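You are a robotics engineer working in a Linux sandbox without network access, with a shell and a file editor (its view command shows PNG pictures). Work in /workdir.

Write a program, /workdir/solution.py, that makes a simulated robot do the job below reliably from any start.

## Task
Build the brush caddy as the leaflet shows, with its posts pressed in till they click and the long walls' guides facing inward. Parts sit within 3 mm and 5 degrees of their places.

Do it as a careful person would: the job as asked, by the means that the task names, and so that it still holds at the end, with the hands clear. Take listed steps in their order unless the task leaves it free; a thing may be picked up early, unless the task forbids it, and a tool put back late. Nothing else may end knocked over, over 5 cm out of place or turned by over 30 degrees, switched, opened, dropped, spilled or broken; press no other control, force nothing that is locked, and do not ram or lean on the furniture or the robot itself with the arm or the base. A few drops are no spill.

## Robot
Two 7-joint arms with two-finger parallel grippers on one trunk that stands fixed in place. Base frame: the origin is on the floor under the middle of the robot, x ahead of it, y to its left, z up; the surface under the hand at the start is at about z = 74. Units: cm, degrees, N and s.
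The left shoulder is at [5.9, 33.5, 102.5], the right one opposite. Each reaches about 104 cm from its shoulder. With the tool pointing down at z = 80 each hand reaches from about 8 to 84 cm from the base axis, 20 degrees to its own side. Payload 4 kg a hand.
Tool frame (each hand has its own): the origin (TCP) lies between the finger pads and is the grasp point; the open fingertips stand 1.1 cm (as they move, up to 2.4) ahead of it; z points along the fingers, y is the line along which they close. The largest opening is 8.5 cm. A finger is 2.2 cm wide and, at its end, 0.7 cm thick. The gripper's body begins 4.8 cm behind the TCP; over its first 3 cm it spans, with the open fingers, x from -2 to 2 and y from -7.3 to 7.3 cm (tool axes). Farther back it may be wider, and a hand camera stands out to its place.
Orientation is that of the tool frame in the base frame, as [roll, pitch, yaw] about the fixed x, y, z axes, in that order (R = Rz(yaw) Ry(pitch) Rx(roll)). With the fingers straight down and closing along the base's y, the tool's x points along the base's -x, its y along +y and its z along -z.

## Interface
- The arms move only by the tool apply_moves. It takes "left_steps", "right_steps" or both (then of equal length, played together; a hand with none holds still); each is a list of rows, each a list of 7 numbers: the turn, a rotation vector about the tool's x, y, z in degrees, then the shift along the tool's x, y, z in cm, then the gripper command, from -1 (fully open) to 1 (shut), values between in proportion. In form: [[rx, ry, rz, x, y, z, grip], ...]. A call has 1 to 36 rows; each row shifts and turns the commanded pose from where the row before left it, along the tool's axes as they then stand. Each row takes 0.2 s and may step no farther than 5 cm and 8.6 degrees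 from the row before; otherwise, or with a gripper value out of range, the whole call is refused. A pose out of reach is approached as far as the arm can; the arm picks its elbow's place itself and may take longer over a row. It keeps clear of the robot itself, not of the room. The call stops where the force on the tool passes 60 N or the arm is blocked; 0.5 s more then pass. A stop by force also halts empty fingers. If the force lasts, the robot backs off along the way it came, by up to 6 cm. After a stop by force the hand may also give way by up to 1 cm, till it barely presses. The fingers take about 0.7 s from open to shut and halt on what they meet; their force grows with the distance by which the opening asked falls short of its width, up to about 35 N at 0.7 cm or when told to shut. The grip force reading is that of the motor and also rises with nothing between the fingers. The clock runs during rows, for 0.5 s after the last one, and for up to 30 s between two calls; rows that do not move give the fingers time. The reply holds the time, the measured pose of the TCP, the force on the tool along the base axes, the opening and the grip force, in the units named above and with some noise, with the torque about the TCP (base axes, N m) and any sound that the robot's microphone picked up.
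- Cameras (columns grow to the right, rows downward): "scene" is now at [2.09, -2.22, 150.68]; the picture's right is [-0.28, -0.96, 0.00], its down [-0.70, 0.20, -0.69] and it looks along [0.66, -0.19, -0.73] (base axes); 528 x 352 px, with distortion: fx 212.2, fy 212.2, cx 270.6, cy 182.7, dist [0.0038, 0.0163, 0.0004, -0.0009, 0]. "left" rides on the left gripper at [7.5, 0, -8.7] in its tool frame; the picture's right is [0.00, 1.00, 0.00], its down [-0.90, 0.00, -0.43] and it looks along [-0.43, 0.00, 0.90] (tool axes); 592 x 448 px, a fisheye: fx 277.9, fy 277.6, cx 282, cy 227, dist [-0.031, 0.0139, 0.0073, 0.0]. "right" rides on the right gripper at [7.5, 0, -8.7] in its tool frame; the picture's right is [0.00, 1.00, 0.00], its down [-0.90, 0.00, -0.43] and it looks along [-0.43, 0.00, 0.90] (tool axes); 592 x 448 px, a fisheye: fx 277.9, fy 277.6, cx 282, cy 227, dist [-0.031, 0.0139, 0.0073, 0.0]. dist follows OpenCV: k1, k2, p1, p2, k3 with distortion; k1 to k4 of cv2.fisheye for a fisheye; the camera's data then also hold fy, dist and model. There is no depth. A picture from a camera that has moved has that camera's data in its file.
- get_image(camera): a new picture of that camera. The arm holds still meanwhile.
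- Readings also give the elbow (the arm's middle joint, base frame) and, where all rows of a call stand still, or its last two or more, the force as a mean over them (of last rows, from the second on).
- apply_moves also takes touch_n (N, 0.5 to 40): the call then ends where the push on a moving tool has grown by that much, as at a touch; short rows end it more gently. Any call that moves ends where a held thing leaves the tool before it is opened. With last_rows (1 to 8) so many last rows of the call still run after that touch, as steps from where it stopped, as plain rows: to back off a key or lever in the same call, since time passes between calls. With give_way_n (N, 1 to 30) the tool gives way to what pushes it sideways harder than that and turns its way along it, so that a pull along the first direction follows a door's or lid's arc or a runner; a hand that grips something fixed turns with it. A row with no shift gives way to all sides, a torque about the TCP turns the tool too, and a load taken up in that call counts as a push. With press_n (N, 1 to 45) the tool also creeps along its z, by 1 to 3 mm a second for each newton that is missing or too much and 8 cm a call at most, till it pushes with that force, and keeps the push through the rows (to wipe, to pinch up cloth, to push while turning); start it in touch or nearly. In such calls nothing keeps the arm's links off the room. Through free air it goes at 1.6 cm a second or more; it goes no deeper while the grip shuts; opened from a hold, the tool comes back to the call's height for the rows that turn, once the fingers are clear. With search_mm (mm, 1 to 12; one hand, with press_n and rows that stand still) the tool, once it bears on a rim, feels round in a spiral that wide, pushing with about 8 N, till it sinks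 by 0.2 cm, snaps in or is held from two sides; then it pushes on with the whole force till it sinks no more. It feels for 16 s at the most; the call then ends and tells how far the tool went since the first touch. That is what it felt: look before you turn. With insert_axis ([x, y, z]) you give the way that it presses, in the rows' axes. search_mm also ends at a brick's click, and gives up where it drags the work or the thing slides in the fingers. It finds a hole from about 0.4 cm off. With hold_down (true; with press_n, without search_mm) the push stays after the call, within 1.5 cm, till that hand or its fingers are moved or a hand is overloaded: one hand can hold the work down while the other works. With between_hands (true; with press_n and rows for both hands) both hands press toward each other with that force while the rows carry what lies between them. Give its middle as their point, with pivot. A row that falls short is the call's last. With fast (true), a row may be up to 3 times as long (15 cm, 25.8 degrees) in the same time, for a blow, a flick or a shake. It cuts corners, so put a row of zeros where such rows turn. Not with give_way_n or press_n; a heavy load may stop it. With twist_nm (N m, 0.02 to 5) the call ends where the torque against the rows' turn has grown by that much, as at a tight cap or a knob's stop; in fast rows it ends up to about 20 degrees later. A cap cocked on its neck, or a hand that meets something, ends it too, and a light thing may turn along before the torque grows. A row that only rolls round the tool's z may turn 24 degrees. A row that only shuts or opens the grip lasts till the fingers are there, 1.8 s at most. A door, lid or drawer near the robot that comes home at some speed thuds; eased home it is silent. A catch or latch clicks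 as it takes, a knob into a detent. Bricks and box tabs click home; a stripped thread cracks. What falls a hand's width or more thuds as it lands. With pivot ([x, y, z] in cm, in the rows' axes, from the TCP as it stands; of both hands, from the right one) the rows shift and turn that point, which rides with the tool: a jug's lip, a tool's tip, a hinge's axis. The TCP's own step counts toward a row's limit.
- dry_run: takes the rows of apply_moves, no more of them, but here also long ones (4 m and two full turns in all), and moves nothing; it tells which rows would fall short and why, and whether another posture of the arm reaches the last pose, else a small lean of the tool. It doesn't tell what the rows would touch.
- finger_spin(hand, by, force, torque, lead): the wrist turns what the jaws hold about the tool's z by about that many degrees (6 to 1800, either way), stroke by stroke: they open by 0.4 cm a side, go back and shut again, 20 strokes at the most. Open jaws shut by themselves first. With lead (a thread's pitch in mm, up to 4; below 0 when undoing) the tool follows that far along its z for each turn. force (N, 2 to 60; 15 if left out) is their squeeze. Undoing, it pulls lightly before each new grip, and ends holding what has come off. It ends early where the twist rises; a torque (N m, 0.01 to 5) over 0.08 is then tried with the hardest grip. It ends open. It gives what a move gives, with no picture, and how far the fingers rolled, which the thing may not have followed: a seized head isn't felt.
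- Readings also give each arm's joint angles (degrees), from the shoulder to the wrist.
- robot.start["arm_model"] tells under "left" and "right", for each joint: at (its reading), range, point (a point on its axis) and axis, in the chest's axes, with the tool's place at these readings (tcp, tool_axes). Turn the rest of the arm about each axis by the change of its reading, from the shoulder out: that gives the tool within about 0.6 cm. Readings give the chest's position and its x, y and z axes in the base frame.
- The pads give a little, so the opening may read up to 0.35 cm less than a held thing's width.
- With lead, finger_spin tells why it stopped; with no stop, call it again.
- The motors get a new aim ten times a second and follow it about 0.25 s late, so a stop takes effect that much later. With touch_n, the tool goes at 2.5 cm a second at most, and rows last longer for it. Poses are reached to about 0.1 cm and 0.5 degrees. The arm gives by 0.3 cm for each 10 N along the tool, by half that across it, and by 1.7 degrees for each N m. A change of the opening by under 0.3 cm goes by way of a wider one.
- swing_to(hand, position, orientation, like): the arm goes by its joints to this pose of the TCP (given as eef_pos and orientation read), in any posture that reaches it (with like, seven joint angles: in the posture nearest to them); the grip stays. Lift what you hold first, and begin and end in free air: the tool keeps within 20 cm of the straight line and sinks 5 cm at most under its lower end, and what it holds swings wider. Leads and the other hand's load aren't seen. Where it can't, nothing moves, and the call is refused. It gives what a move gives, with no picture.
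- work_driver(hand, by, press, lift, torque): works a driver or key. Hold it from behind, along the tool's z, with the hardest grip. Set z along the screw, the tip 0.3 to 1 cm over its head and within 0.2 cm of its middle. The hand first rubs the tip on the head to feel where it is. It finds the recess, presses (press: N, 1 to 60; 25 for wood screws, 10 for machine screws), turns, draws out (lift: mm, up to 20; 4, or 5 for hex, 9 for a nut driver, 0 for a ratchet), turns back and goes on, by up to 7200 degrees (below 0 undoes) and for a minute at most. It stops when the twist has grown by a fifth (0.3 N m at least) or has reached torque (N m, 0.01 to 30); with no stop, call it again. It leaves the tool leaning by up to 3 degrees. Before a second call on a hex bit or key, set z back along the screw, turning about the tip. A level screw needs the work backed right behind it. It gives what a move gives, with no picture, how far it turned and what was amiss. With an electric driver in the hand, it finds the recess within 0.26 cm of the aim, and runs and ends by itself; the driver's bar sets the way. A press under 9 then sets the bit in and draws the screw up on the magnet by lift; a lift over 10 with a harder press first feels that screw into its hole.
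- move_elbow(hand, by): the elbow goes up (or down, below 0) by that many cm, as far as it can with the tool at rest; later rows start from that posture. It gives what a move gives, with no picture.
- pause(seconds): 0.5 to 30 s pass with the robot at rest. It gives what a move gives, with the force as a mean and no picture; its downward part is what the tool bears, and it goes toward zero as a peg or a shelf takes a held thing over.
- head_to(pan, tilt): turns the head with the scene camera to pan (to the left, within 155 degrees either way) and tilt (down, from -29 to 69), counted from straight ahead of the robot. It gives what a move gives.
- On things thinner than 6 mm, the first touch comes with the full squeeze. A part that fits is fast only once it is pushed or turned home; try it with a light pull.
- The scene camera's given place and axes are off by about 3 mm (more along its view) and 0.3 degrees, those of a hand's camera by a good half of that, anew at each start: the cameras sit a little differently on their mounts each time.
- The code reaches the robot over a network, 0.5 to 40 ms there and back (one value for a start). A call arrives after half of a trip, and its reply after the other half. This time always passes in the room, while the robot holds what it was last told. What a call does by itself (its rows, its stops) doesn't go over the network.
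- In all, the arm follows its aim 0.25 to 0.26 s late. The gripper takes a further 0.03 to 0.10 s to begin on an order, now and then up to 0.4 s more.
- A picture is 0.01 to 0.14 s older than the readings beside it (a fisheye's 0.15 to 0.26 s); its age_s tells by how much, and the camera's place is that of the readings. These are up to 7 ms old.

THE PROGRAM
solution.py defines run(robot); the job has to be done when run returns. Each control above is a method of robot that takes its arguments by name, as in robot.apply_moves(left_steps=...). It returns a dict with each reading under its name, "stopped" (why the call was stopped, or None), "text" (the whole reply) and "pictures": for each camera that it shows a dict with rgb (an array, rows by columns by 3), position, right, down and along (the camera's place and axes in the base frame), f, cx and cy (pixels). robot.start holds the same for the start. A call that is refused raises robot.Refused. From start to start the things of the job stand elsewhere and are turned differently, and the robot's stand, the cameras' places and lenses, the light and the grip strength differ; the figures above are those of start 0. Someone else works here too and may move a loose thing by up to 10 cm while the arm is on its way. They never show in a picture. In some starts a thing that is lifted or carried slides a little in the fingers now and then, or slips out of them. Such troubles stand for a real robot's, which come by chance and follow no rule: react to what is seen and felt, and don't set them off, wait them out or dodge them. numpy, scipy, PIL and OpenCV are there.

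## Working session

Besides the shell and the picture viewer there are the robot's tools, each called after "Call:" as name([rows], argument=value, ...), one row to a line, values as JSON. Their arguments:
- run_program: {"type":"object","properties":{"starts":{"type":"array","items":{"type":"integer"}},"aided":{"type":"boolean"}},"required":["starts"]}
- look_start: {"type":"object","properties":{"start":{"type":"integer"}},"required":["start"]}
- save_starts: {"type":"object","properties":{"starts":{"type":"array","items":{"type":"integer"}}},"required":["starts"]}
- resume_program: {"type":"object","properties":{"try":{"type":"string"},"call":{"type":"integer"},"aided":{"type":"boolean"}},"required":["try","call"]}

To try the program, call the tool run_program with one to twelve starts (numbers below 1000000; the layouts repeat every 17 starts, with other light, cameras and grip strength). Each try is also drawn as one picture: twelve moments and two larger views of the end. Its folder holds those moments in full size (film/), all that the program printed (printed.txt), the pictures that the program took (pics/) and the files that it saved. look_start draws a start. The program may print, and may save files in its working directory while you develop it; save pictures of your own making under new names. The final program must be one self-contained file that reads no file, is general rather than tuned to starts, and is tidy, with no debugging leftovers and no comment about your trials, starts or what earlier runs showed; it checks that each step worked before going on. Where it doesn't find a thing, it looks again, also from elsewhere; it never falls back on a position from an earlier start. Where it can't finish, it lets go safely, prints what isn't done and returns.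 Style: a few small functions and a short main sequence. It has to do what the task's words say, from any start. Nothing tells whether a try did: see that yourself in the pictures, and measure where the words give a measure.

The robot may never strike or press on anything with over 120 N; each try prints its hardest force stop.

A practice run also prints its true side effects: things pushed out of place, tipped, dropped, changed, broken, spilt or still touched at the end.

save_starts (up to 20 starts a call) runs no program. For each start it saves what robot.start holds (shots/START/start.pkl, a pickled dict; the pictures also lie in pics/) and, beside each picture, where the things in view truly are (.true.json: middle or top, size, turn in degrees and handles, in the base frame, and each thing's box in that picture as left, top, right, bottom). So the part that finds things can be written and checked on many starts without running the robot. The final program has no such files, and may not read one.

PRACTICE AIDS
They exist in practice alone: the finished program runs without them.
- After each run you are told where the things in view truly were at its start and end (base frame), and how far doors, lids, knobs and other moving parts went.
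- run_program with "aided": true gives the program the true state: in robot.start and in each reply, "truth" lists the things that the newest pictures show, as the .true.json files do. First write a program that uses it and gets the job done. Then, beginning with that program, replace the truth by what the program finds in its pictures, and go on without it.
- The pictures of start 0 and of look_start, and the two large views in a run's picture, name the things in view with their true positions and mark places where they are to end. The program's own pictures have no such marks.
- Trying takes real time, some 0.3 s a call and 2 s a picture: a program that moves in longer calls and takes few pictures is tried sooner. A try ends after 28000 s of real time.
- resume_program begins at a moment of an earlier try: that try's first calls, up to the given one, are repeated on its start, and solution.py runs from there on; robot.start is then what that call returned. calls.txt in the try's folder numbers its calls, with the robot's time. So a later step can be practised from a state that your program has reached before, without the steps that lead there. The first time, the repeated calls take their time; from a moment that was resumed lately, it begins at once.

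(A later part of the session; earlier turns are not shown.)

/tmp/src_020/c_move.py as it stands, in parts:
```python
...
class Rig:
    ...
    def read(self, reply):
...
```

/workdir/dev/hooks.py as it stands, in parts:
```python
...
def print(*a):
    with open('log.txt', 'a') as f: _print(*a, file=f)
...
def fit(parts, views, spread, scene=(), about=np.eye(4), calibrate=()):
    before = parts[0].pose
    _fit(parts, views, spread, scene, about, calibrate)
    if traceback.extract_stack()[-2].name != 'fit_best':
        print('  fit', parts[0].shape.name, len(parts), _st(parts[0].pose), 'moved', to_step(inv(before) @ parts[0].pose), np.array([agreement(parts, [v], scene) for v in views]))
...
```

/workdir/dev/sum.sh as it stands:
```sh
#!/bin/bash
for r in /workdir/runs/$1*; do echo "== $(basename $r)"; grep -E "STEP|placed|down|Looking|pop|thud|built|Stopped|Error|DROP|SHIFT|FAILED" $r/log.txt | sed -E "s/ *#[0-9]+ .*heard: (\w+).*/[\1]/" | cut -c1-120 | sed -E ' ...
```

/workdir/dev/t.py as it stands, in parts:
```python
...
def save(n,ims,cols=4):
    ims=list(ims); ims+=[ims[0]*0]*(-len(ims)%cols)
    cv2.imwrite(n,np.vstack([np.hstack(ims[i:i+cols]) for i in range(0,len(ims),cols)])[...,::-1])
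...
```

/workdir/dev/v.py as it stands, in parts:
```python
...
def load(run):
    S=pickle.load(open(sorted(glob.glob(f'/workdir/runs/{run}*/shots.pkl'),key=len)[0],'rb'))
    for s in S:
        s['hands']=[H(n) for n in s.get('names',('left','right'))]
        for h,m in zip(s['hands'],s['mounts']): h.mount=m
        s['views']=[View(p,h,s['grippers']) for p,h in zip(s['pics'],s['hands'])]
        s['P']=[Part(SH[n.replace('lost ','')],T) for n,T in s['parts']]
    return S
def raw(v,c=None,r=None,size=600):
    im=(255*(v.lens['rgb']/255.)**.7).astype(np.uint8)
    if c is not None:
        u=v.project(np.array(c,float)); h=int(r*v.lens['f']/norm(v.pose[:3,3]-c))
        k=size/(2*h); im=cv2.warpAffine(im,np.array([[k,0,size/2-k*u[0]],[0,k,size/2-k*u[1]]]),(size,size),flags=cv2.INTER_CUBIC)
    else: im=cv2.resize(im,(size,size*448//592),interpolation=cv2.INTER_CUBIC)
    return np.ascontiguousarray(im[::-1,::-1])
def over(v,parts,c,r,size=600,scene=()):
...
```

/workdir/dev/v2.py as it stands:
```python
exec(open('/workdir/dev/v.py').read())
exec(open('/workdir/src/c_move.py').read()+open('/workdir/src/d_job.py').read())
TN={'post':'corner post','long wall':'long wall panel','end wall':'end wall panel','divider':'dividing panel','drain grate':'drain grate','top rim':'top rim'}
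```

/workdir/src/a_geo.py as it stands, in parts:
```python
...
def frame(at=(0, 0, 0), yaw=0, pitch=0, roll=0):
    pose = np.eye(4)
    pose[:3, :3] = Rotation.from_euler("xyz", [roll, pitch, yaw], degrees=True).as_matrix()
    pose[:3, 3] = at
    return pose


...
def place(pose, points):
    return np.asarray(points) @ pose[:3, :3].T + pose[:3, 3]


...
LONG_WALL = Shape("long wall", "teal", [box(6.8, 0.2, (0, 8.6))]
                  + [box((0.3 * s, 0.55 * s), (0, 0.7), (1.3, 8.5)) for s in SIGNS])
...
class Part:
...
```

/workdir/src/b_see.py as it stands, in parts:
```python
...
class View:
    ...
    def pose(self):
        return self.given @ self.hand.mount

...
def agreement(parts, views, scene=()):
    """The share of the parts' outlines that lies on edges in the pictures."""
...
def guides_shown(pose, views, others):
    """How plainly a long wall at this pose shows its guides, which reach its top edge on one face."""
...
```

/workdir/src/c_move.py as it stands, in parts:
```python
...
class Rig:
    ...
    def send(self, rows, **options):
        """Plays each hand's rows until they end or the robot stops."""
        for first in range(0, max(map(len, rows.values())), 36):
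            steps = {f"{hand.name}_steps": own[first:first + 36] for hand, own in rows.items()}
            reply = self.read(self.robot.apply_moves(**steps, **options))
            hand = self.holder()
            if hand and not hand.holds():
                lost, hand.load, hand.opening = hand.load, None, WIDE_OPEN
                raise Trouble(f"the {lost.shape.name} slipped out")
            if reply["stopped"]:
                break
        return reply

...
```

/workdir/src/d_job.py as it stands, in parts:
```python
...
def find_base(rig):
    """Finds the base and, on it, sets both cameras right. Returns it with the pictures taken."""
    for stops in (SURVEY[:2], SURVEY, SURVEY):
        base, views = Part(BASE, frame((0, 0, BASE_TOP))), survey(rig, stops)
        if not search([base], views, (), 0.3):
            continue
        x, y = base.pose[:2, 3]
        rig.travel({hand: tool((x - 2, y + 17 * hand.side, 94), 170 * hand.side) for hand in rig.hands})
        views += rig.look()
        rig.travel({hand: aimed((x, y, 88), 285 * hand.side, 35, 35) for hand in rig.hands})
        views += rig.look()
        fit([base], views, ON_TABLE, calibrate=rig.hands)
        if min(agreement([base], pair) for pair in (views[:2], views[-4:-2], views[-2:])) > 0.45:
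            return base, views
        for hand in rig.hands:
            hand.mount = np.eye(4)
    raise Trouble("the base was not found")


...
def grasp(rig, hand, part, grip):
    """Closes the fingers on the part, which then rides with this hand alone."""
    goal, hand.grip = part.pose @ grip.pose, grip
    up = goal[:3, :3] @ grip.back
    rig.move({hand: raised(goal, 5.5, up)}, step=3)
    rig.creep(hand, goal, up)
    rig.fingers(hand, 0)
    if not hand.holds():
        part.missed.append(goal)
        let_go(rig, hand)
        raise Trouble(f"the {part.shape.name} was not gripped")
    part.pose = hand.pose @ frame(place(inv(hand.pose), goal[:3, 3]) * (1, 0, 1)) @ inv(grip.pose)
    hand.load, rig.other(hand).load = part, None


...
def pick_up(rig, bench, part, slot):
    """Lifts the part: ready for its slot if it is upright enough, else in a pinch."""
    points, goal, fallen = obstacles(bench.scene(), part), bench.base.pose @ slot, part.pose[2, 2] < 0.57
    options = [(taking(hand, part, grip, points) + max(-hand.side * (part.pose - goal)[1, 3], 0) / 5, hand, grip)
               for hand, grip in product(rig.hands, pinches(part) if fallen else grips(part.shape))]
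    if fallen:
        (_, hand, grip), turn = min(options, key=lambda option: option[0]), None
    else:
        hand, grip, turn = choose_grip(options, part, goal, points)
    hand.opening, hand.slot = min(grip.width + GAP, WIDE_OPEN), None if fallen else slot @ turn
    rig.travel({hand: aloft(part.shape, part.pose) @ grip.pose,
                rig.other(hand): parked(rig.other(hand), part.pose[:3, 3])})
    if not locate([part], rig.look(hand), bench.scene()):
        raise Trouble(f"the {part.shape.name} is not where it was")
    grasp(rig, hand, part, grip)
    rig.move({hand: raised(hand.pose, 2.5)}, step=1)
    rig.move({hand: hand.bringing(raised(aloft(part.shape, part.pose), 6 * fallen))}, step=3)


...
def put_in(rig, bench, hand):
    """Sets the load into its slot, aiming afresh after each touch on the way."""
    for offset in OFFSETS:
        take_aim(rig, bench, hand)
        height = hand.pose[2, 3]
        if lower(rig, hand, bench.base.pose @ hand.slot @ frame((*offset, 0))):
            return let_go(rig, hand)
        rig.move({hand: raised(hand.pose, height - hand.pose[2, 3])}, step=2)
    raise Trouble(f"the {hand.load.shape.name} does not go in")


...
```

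Call:
run_program(starts=[5,7,13,16])

```text
start 5: the program ran to its end; ended at 2620 s after 1115 calls; force stops 0; side effects: none; picture: runs/023_start5/film.png
truly, at the start (base frame, cm): caddy base middle [51.9, -1.9, 74.8], turned -70.0 degrees; drain grate middle [49.5, -7.3, 76.5], turned -13.0 degrees; long wall panel middle [63.4, 28.2, 78.9], turned -87.0 degrees; end wall panel middle [51.9, 33.4, 78.9], turned -87.0 degrees; long wall panel middle [57.9, 27.9, 78.9], turned -87.0 degrees; end wall panel middle [52.5, 21.8, 78.9], turned -87.0 degrees; dividing panel middle [45.7, 27.2, 78.4], turned -87.0 degrees; top rim middle [56.5, -30.4, 77.0], turned -69.0 degrees; corner post middle [60.9, -19.0, 80.2], turned -69.0 degrees; corner post middle [63.1, -24.6, 80.2], turned -69.0 degrees; corner post middle [65.3, -30.2, 80.2], turned -69.0 degrees; corner post middle [67.4, -35.8, 80.2], turned -69.0 degrees; panel rack middle [53.2, 27.7, 74.9], turned -87.0 degrees; post block middle [54.8, -31.0, 75.3], turned -69.0 degrees; red napkin middle [86.5, 33.9, 75.8]
truly, at the end (base frame, cm): caddy base middle [52.7, -3.2, 74.8], turned -69.0 degrees; drain grate middle [52.7, -3.1, 75.5], turned -69.0 degrees; long wall panel middle [59.7, 34.2, 76.2], turned -61.0 degrees; end wall panel middle [55.2, -10.1, 79.9], turned -159.0 degrees; long wall panel middle [49.2, -4.5, 79.9], turned 111.0 degrees; end wall panel middle [50.0, 3.7, 79.9], turned -159.0 degrees; dividing panel middle [45.6, 26.9, 79.0], turned -86.0 degrees; top rim middle [56.6, -30.2, 77.0], turned -71.0 degrees; corner post middle [51.7, -11.6, 80.2], turned -158.0 degrees; corner post middle [53.7, 5.1, 80.2], turned -69.0 degrees; corner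 post middle [46.4, 2.3, 80.2], turned -70.0 degrees; corner post middle [59.0, -8.7, 80.2], turned -69.0 degrees; panel rack middle [53.1, 27.7, 74.9], turned -87.0 degrees; post block middle [54.9, -31.0, 75.3], turned -69.0 degrees

start 7: the program ran to its end; ended at 2396 s after 1048 calls; force stops 0; side effects: none; picture: runs/023_start7/film.png
truly, at the start (base frame, cm): caddy base middle [50.4, -10.7, 74.8], turned -89.0 degrees; drain grate middle [52.7, -21.7, 76.5], turned 59.0 degrees; long wall panel middle [59.2, 17.0, 78.9], turned -90.0 degrees; end wall panel middle [48.0, 22.8, 78.9], turned -90.0 degrees; long wall panel middle [53.7, 17.0, 78.9], turned -90.0 degrees; end wall panel middle [48.0, 11.2, 78.9], turned -90.0 degrees; dividing panel middle [41.5, 17.0, 78.4], turned -90.0 degrees; top rim middle [50.7, -39.7, 77.0], turned -89.0 degrees; corner post middle [58.8, -30.5, 80.2], turned -89.0 degrees; corner post middle [58.9, -36.5, 80.2], turned -89.0 degrees; corner post middle [59.0, -42.5, 80.2], turned -89.0 degrees; corner post middle [59.1, -48.5, 80.2], turned -89.0 degrees; post block middle [49.0, -39.7, 75.3], turned -89.0 degrees; panel rack middle [49.0, 17.0, 74.9], turned -90.0 degrees; caddy leaflet middle [78.1, -40.2, 87.3], turned -92.0 degrees; yellow dishcloth middle [76.1, 1.4, 76.5]
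truly, at the end (base frame, cm): caddy base middle [50.5, -10.6, 74.8], turned -89.0 degrees; drain grate middle [50.5, -10.6, 75.5], turned -89.0 degrees; long wall panel middle [54.2, -10.5, 79.9], turned -89.0 degrees; end wall panel middle [50.2, -3.2, 79.9], turned 1.0 degrees; long wall panel middle [46.4, -10.7, 79.9], turned 92.0 degrees; end wall panel middle [50.6, -18.0, 79.9], turned 1.0 degrees; dividing panel middle [41.7, 16.9, 78.5], turned -90.0 degrees; top rim middle [50.7, -39.7, 77.0], turned -93.0 degrees; corner post middle [46.8, -18.1, 80.2], turned 1.0 degrees; corner post middle [54.6, -17.9, 80.2], turned -88.0 degrees; corner post middle [54.2, -3.1, 80.2], turned -179.0 degrees; corner post middle [46.4, -3.3, 80.2], turned -179.0 degrees; post block middle [48.9, -39.7, 75.3], turned -89.0 degrees; panel rack middle [49.0, 17.0, 74.9], turned -90.0 degrees; caddy leaflet middle [78.1, -40.2, 87.3], turned -92.0 degrees

start 13: the program ran to its end; ended at 3570 s after 1395 calls; force stops 0; side effects: none; picture: runs/023_start13/film.png
truly, at the start (base frame, cm): caddy base middle [52.6, 4.8, 74.8], turned -167.0 degrees; drain grate middle [70.2, -41.3, 74.9], turned -160.0 degrees; long wall panel middle [69.2, 32.0, 78.9], turned -90.0 degrees; end wall panel middle [58.0, 37.8, 78.9], turned -90.0 degrees; long wall panel middle [63.7, 32.0, 78.9], turned -90.0 degrees; end wall panel middle [58.0, 26.2, 78.9], turned -90.0 degrees; dividing panel middle [51.5, 32.0, 78.4], turned -90.0 degrees; top rim middle [60.6, -26.1, 77.0], turned -84.0 degrees; corner post middle [67.9, -16.4, 80.2], turned -84.0 degrees; corner post middle [68.5, -22.4, 80.2], turned -84.0 degrees; corner post middle [69.0,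 -28.3, 80.2], turned -84.0 degrees; corner post middle [69.6, -34.3, 80.2], turned -84.0 degrees; post block middle [58.8, -26.3, 75.3], turned -84.0 degrees; panel rack middle [59.0, 32.0, 74.9], turned -90.0 degrees; caddy leaflet middle [89.9, -23.4, 87.3], turned -91.0 degrees
truly, at the end (base frame, cm): caddy base middle [52.6, 4.8, 74.8], turned -167.0 degrees; drain grate middle [52.6, 4.9, 75.5], turned 13.0 degrees; long wall panel middle [64.2, 15.4, 75.7], turned 0.0 degrees; end wall panel middle [49.5, 11.1, 75.4], turned -104.0 degrees; long wall panel middle [63.5, 32.1, 78.9], turned -90.0 degrees; end wall panel middle [58.0, 26.2, 78.9], turned -90.0 degrees; dividing panel middle [51.8, 32.3, 79.6], turned -90.0 degrees; top rim middle [58.6, -19.0, 76.6], turned -108.0 degrees; corner post middle [58.9, 10.3, 80.2], turned -166.0 degrees; corner post middle [60.7, 2.8, 80.2], turned -77.0 degrees; corner post middle [68.3, -22.2, 76.6], turned -145.0 degrees; corner post middle [69.3, -29.3, 77.9], turned -81.0 degrees; panel rack middle [58.9, 32.0, 74.9], turned -90.0 degrees; post block middle [58.8, -26.3, 75.3], turned -84.0 degrees

start 16: the program ran to its end; ended at 5019 s after 2116 calls; force stops 0; side effects: none; picture: runs/023_start16/film.png
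truly, at the start (base frame, cm): caddy base middle [55.0, 4.4, 74.8], turned -83.0 degrees; drain grate middle [55.2, -7.3, 75.7], turned -152.0 degrees; long wall panel middle [64.2, 32.0, 78.9], turned -90.0 degrees; end wall panel middle [53.0, 37.8, 78.9], turned -90.0 degrees; long wall panel middle [58.7, 32.0, 78.9], turned -90.0 degrees; end wall panel middle [53.0, 26.2, 78.9], turned -90.0 degrees; dividing panel middle [46.5, 32.0, 78.4], turned -90.0 degrees; top rim middle [55.8, -26.0, 77.0], turned -90.0 degrees; corner post middle [64.0, -17.0, 80.2], turned -90.0 degrees; corner post middle [64.0, -23.0, 80.2], turned -90.0 degrees; corner post middle [64.0, -29.0, 80.2], turned -90.0 degrees; corner post middle [64.0, -35.0, 80.2], turned -90.0 degrees; panel rack middle [54.0, 32.0, 74.9], turned -90.0 degrees; yellow dishcloth middle [81.1, 16.4, 76.5]; post block middle [54.0, -26.0, 75.3], turned -90.0 degrees; red napkin middle [86.5, 38.9, 75.8]
truly, at the end (base frame, cm): caddy base middle [55.3, 1.1, 74.8], turned -83.0 degrees; drain grate middle [55.5, -10.5, 74.9], turned -175.0 degrees; long wall panel middle [65.0, 11.8, 74.4], turned -81.0 degrees; end wall panel middle [48.5, 21.3, 76.0], turned -2.0 degrees; long wall panel middle [52.1, 15.0, 74.4], turned 2.0 degrees; end wall panel middle [54.5, 8.5, 79.9], turned -173.0 degrees; dividing panel middle [54.9, 3.5, 75.8], turned 7.0 degrees; top rim middle [55.3, 1.0, 85.0], turned -83.0 degrees; corner post middle [60.0, -5.8, 80.2], turned 97.0 degrees; corner post middle [52.9, -5.4, 76.7], turned 29.0 degrees; corner post middle [58.3, 8.9, 80.2], turned -174.0 degrees; corner post middle [50.5, 8.0, 80.2], turned -174.0 degrees; panel rack middle [54.2, 32.2, 74.9], turned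 -90.0 degrees; post block middle [54.0, -26.0, 75.3], turned -90.0 degrees
```

```bash
cd /workdir; dev/sum.sh 023 | sed -E 's/Looking again, since the [a-z]+ (wall |grate |rim )?/~/g; s/is not where it was/moved/g; s/was not found/notfound/g; s/was not gripped/nogrip/g; s/slipped out/slip/g; s/does not go in/NOGO/g; s/DROP ([0-9]+) ([0-9]+) \[thud\] ~slip./D\1:\2/g; s/ F-?0\.[0-9]* / F /g' | cut -c1-2500
```

```text
== 023_start13
|0 D8:13 F d0.38 T0.04 |1 SHIFT post 2.9 ~moved. d0.2 |2 D3:8 d1.01 d0.25 |3 SHIFT base 2.7 ~moved. ~notfound. ~notfound. ~notfound. ~notfound. ~notfound. FAILED the post could not be set in |4 ~moved. ~notfound. ~notfound. ~notfound. ~notfound. ~notfound. FAILED the post could not be set in |5 D0:5 ~notfound. ~notfound. ~notfound. ~notfound. ~notfound. FAILED the long wall could not be set in |6 D9:14 ~notfound. ~notfound. ~notfound. ~notfound. ~notfound. FAILED the long wall could not be set in |7 SHIFT end wall 3.7 ~moved. ~notfound. ~notfound. ~notfound. ~notfound. ~notfound. FAILED the end wall could not be set in |8 D9:11 ~notfound. ~notfound. ~notfound. ~notfound. ~notfound. FAILED the end wall could not be set in |9 SHIFT base 6.1 ~moved. ~notfound. ~notfound. ~notfound. ~notfound. ~notfound. FAILED the divider could not be set in |10 DROP 2 7 ~slip. ~notfound. ~notfound. ~notfound. ~notfound. ~notfound. FAILED the top rim could not be set in The caddy is built. 
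== 023_start16
|0 D2:7 ~notfound. ~notfound. ~notfound. ~notfound. ~notfound. FAILED the drain grate could not be set in |1 SHIFT post 3.7 ~moved. d0.11 |2 D4:8 ~notfound. ~notfound. ~notfound. ~notfound. ~notfound. FAILED the post could not be set in |3 SHIFT base 1.5 ~moved. ~slip. [thud] ~slip. d0.39 |4 d1. d0.29 |5 D13:18 F ~nogrip. F ~nogrip. F ~nogrip. F ~nogrip. F ~nogrip. FAILED the long wall could not be set in |6 D6:10 F ~nogrip. F ~nogrip. F ~nogrip. F ~nogrip. F ~nogrip. FAILED the long wall could not be set in |7 SHIFT end wall 2.7 ~moved. F d2.28 d2.14 d2.14 d2.16 d2.15 d8.95 d2.16 d2.15 d2.13 d2.12 ~NOGO. d2.1 d2.13 d2.12 d2.14 d2.13 d2.11 d2.07 d8.98 d2.12 d2.18 ~NOGO. d2.09 d2.14 d8.88 d2.09 d2.09 d2.11 d2.09 d2.16 d2.1 d2.1 ~NOGO. d2.07 d2.58 d8.95 d2.12 d2.13 d8.89 d2.12 d9.89 d2.1 d8.96 ~NOGO. d2.13 d2.1 d2.14 d2.12 d2.15 d8.94 d2.16 d2.2 d2.1 ~slip. FAILED the end wall could not be set in |8 D2:7 F d9.02 d0.01 T0. |9 SHIFT base 1.9 d-0.45 F F0. ~nogrip. F ~nogrip. F ~nogrip. F d-0.28 T-0.73 T-0.71 d-0.33 T-0.75 FAILED the divider could not be set in |10 DROP 8 9 ~slip. F d0.06 T0.05 The caddy is built. 
== 023_start5
|0 D3:8 F d0.49 T0.01 |1 SHIFT post 10.0 ~moved. d0.3 |2 D4:6 d0.06 |3 SHIFT base 9.2 ~moved. d0.28 |4 d0.19 |5 D8:13 F d0.09 T0.17 |6 D0:5 F ~nogrip. F ~nogrip. F ~nogrip. F ~nogrip. F ~nogrip. FAILED the long wall could not be set in |7 SHIFT end wall 3.6 ~moved. F d0. T-0.06 |8 D8:11 F ~nogrip. F d8.94 d-0.04 T-0.09 |9 SHIFT base 5.8 ~moved. ~notfound. ~notfound. ~notfound. ~notfound. ~notfound. FAILED the divider could not be set in |10 DROP 0 5 ~slip. ~notfound. ~notfound. ~notfound. ~notfound. ~notfound. FAILED the top rim could not be set in The caddy is built. 
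== 023_start7
|0 D4:9 F d0.35 T0.05 |1 SHIFT post 5.8 d0.17 |2 ~moved. D6:7 d0.25 |3 SHIFT base 9.9 ~moved. d0.27 |4 d0.32 |5 D2:7 F ~moved. F ~moved. F ~moved. F d0.2 T0.24 |6 D5:10 F d0.08 T0.1 |7 SHIFT end wall 1.5 d3.48 d3.41 d9.04 d3.43 d0.07 T0.07 |8 ~moved. F D0:5 F d0.06 T0.13 |9 SHIFT base 5.1 ~moved. ~notfound. ~notfound. ~notfound. ~notfound. ~notfound. FAILED the divider could not be set in |10 DROP 0 5 ~slip. ~notfound. ~notfound. ~notfound. ~notfound. ~notfound. FAILED the top rim could not be set in The caddy is built. 
```

```bash
cd /workdir && sed -n '/STEP 5/,/STEP 7/p' runs/023_start7/log.txt | grep -E "STEP|near|grip |DROP|Looking|best long|down|placed|^   look" | awk '/^   look/{l=$2; next}{print l, $0}' | cut -c1-150 | grep -v "True 0.[89].*74.6 "
```

```text
 STEP 5 long wall after call 309
54   grip left [-0.    0.25  7.64  0.   -0.    0.  ] 0.9 [ 51.78 -18.92  48.77  59.4 ]
54 DROP 2 7
54 Looking again, since the long wall slipped out.
58   best long wall 1 True 0.78 [59.47 17.07 74.6  -0.   -0.   90.22] [0.74 0.81] 1.0
58   best long wall 1 False 0.01 [ 50.65  10.44  91.14  -0.1    0.1  139.4 ] [0. 0.] 0.3
58   near long wall True 0.72 [ 50.65  23.45  75.85  16.28   0.25 -98.  ] 11.8
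64   near long wall True 0.75 [ 50.66  23.49  75.85  16.32   0.08 -97.92] 23.6
64   best long wall 2 False 0.08 [ 46.58 -10.66  75.55  -0.     0.   -88.45] [0. 0.] 0.9
64 placed False [ 0.  0.  0.  0.  0. -0.]
65   best long wall 1 False 0.51 [ 50.66  23.49  75.85  16.32   0.08 -97.92] [0.51] 0.0
65 Looking again, since the long wall is not where it was.
69   best long wall 1 True 0.69 [ 50.66  23.46  75.85  16.32   0.08 -98.08] [0.55 0.23] 0.3
75   near long wall True 0.72 [ 50.69  23.51  75.84  16.52   0.31 -97.94] 21.3
75   best long wall 2 False 0.06 [ 46.59 -10.65  75.55  -0.     0.   -88.46] [0. 0.] 0.9
75 placed False [ 0.  0.  0. -0. -0. -0.]
76   best long wall 1 False 0.53 [ 50.69  23.51  75.84  16.52   0.31 -97.94] [0.53] 0.0
76 Looking again, since the long wall is not where it was.
80   best long wall 1 True 0.69 [ 50.67  23.46  75.84  16.52   0.31 -98.05] [0.56 0.19] 0.2
86   near long wall True 0.72 [ 50.67  23.5   75.83  16.4    0.26 -97.91] 21.4
86   best long wall 2 False 0.07 [ 46.57 -10.65  75.55  -0.     0.   -88.53] [0. 0.] 1.1
86 placed False [ 0.  0.  0.  0. -0. -0.]
87   best long wall 1 False 0.53 [ 50.67  23.5   75.83  16.4    0.26 -97.91] [0.53] 0.1
87 Looking again, since the long wall is not where it was.
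91   best long wall 1 True 0.74 [ 50.67  23.49  75.83  16.4    0.26 -98.07] [0.64 0.19] 0.3
97   near long wall True 0.73 [ 48.26  23.83  84.09 163.67  -0.07  82.11] 16.1
97   best long wall 2 False 0.05 [ 46.58 -10.65  75.56  -0.     0.   -88.47] [0. 0.] 0.6
97 placed False [ 0.  0.  0. -0.  0.  0.]
98   best long wall 1 True 0.69 [ 48.28  23.82  84.09 163.67  -0.07  82.08] [0.69] 0.0
98   grip left [  5.16   0.     1.4  180.    11.93   0.  ] 0.4 [ 36.74 -16.01  28.83  23.11]
99   best long wall 5 True 0.57 [  50.45    4.11   99.17  -89.25   46.55 -160.47] [0.38 0.64] 0.6
99   grip right [-0.    0.25  7.64  0.   -0.    0.  ] 0.9 [57.36  1.23 93.43 94.45]
100   best long wall 5 False 0.0 [ 46.8  -10.97  87.43  -0.3    0.   -38.5 ] [0. 0.] 0.6
100   best long wall 5 True 0.78 [ 47.17 -10.53  87.52  -0.22  -0.57 -38.51] [0.83 0.58] 0.5
100 down [0.05 0.05 0.2  0.08 0.23 0.27]
101   best long wall 2 True 0.57 [ 46.63 -10.63  75.79   0.01  -0.05 -88.2 ] [0.38 0.61] 0.2
101 placed True [-0.04  0.04  0.24  0.01 -0.05  0.24]
101 STEP 6 long wall after call 511
102   grip left [ 0.15  0.25  7.83  0.   12.    0.  ] 0.9 [ 55.27 -10.43  49.2   78.35]
102 DROP 5 10
102 Looking again, since the long wall slipped out.
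106   best long wall 1 False 0.07 [ 54.51 -10.46  87.2   -0.1   -0.3   91.62] [0.09 0.04] 0.3
106   near long wall True 0.92 [55.45  0.89 75.76  0.35 -0.69 89.21] 13.7
110   near long wall True 0.92 [55.48  0.87 75.77  0.06 -0.92 89.2 ] 16.7
110   best long wall 2 False 0.02 [ 54.39 -10.47  75.56   0.    -0.    91.46] [0.03 0.  ] 0.8
110 placed False [ 0.  0.  0. -0.  0.  0.]
111   best long wall 1 True 0.85 [55.55  0.95 75.77  0.06 -0.92 88.95] [0.85] 0.1
111   grip left [ 0.15  0.25  7.83  0.   12.    0.  ] 0.9 [ 57.38 -28.21  50.57  61.22]
112   best long wall 5 True 0.88 [ 55.61 -11.69  88.5  -12.02  -8.57  18.55] [0.75 0.85] 0.5
112 down [ 0.02 -0.02  0.08 -0.01 -0.03  0.04]
113   best long wall 2 True 0.86 [ 54.41 -10.48  75.66   0.36   0.24  91.64] [0.84 0.69] 0.2
113 placed True [-0.05 -0.02  0.1   0.36  0.24  0.08]
113 STEP 7 end wall after call 577
```

```bash
cd /workdir && cat > /tmp/a.py <<'EOF'
exec(open('/workdir/dev/v2.py').read())
np.set_printoptions(precision=3)
S=load('023_start7'); P=S[65]['P']; p=[p for p in P if p.shape is LONG_WALL and p.pose[2,3]>75][0]; o=set(P)-{p}
views=[v for s in S[55:65] for v in s['views']]; c=frame((0,0,4.3))
F=[p.pose@c@frame((0,0,0),*a)@inv(c) for a in [(0,0,0),*180*np.eye(3)]]
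for T in F:
    q=Part(LONG_WALL,T); fit([q],views,(.3,.3,.3,2,2,2),o); print(agreement([q],views,o),guides_shown(T,views,o),np.array([guides_shown(T,[v],o)*1.5 for v in views]))
ims=[raw(v,place(p.pose,p.shape.centre),9,300) for v in [views[0]]+views[8:]]+[over(views[9],[p],place(p.pose,p.shape.centre),9,300,o)]
save('/tmp/o.png',ims,4)
EOF
python3 /tmp/a.py
```

```text
0.7520423 0.011239904 [0.    0.    0.011 0.    0.    0.    0.    0.    0.    0.012 0.015 0.013 0.    0.   ]
0.9078576 0.0 [0. 0. 0. 0. 0. 0. 0. 0. 0. 0. 0. 0. 0. 0.]
0.74607605 0.01251696 [0.    0.    0.    0.    0.    0.    0.    0.    0.    0.014 0.013 0.017 0.    0.   ]
0.9197521 0.0 [0. 0. 0. 0. 0. 0. 0. 0. 0. 0. 0. 0. 0. 0.]
```

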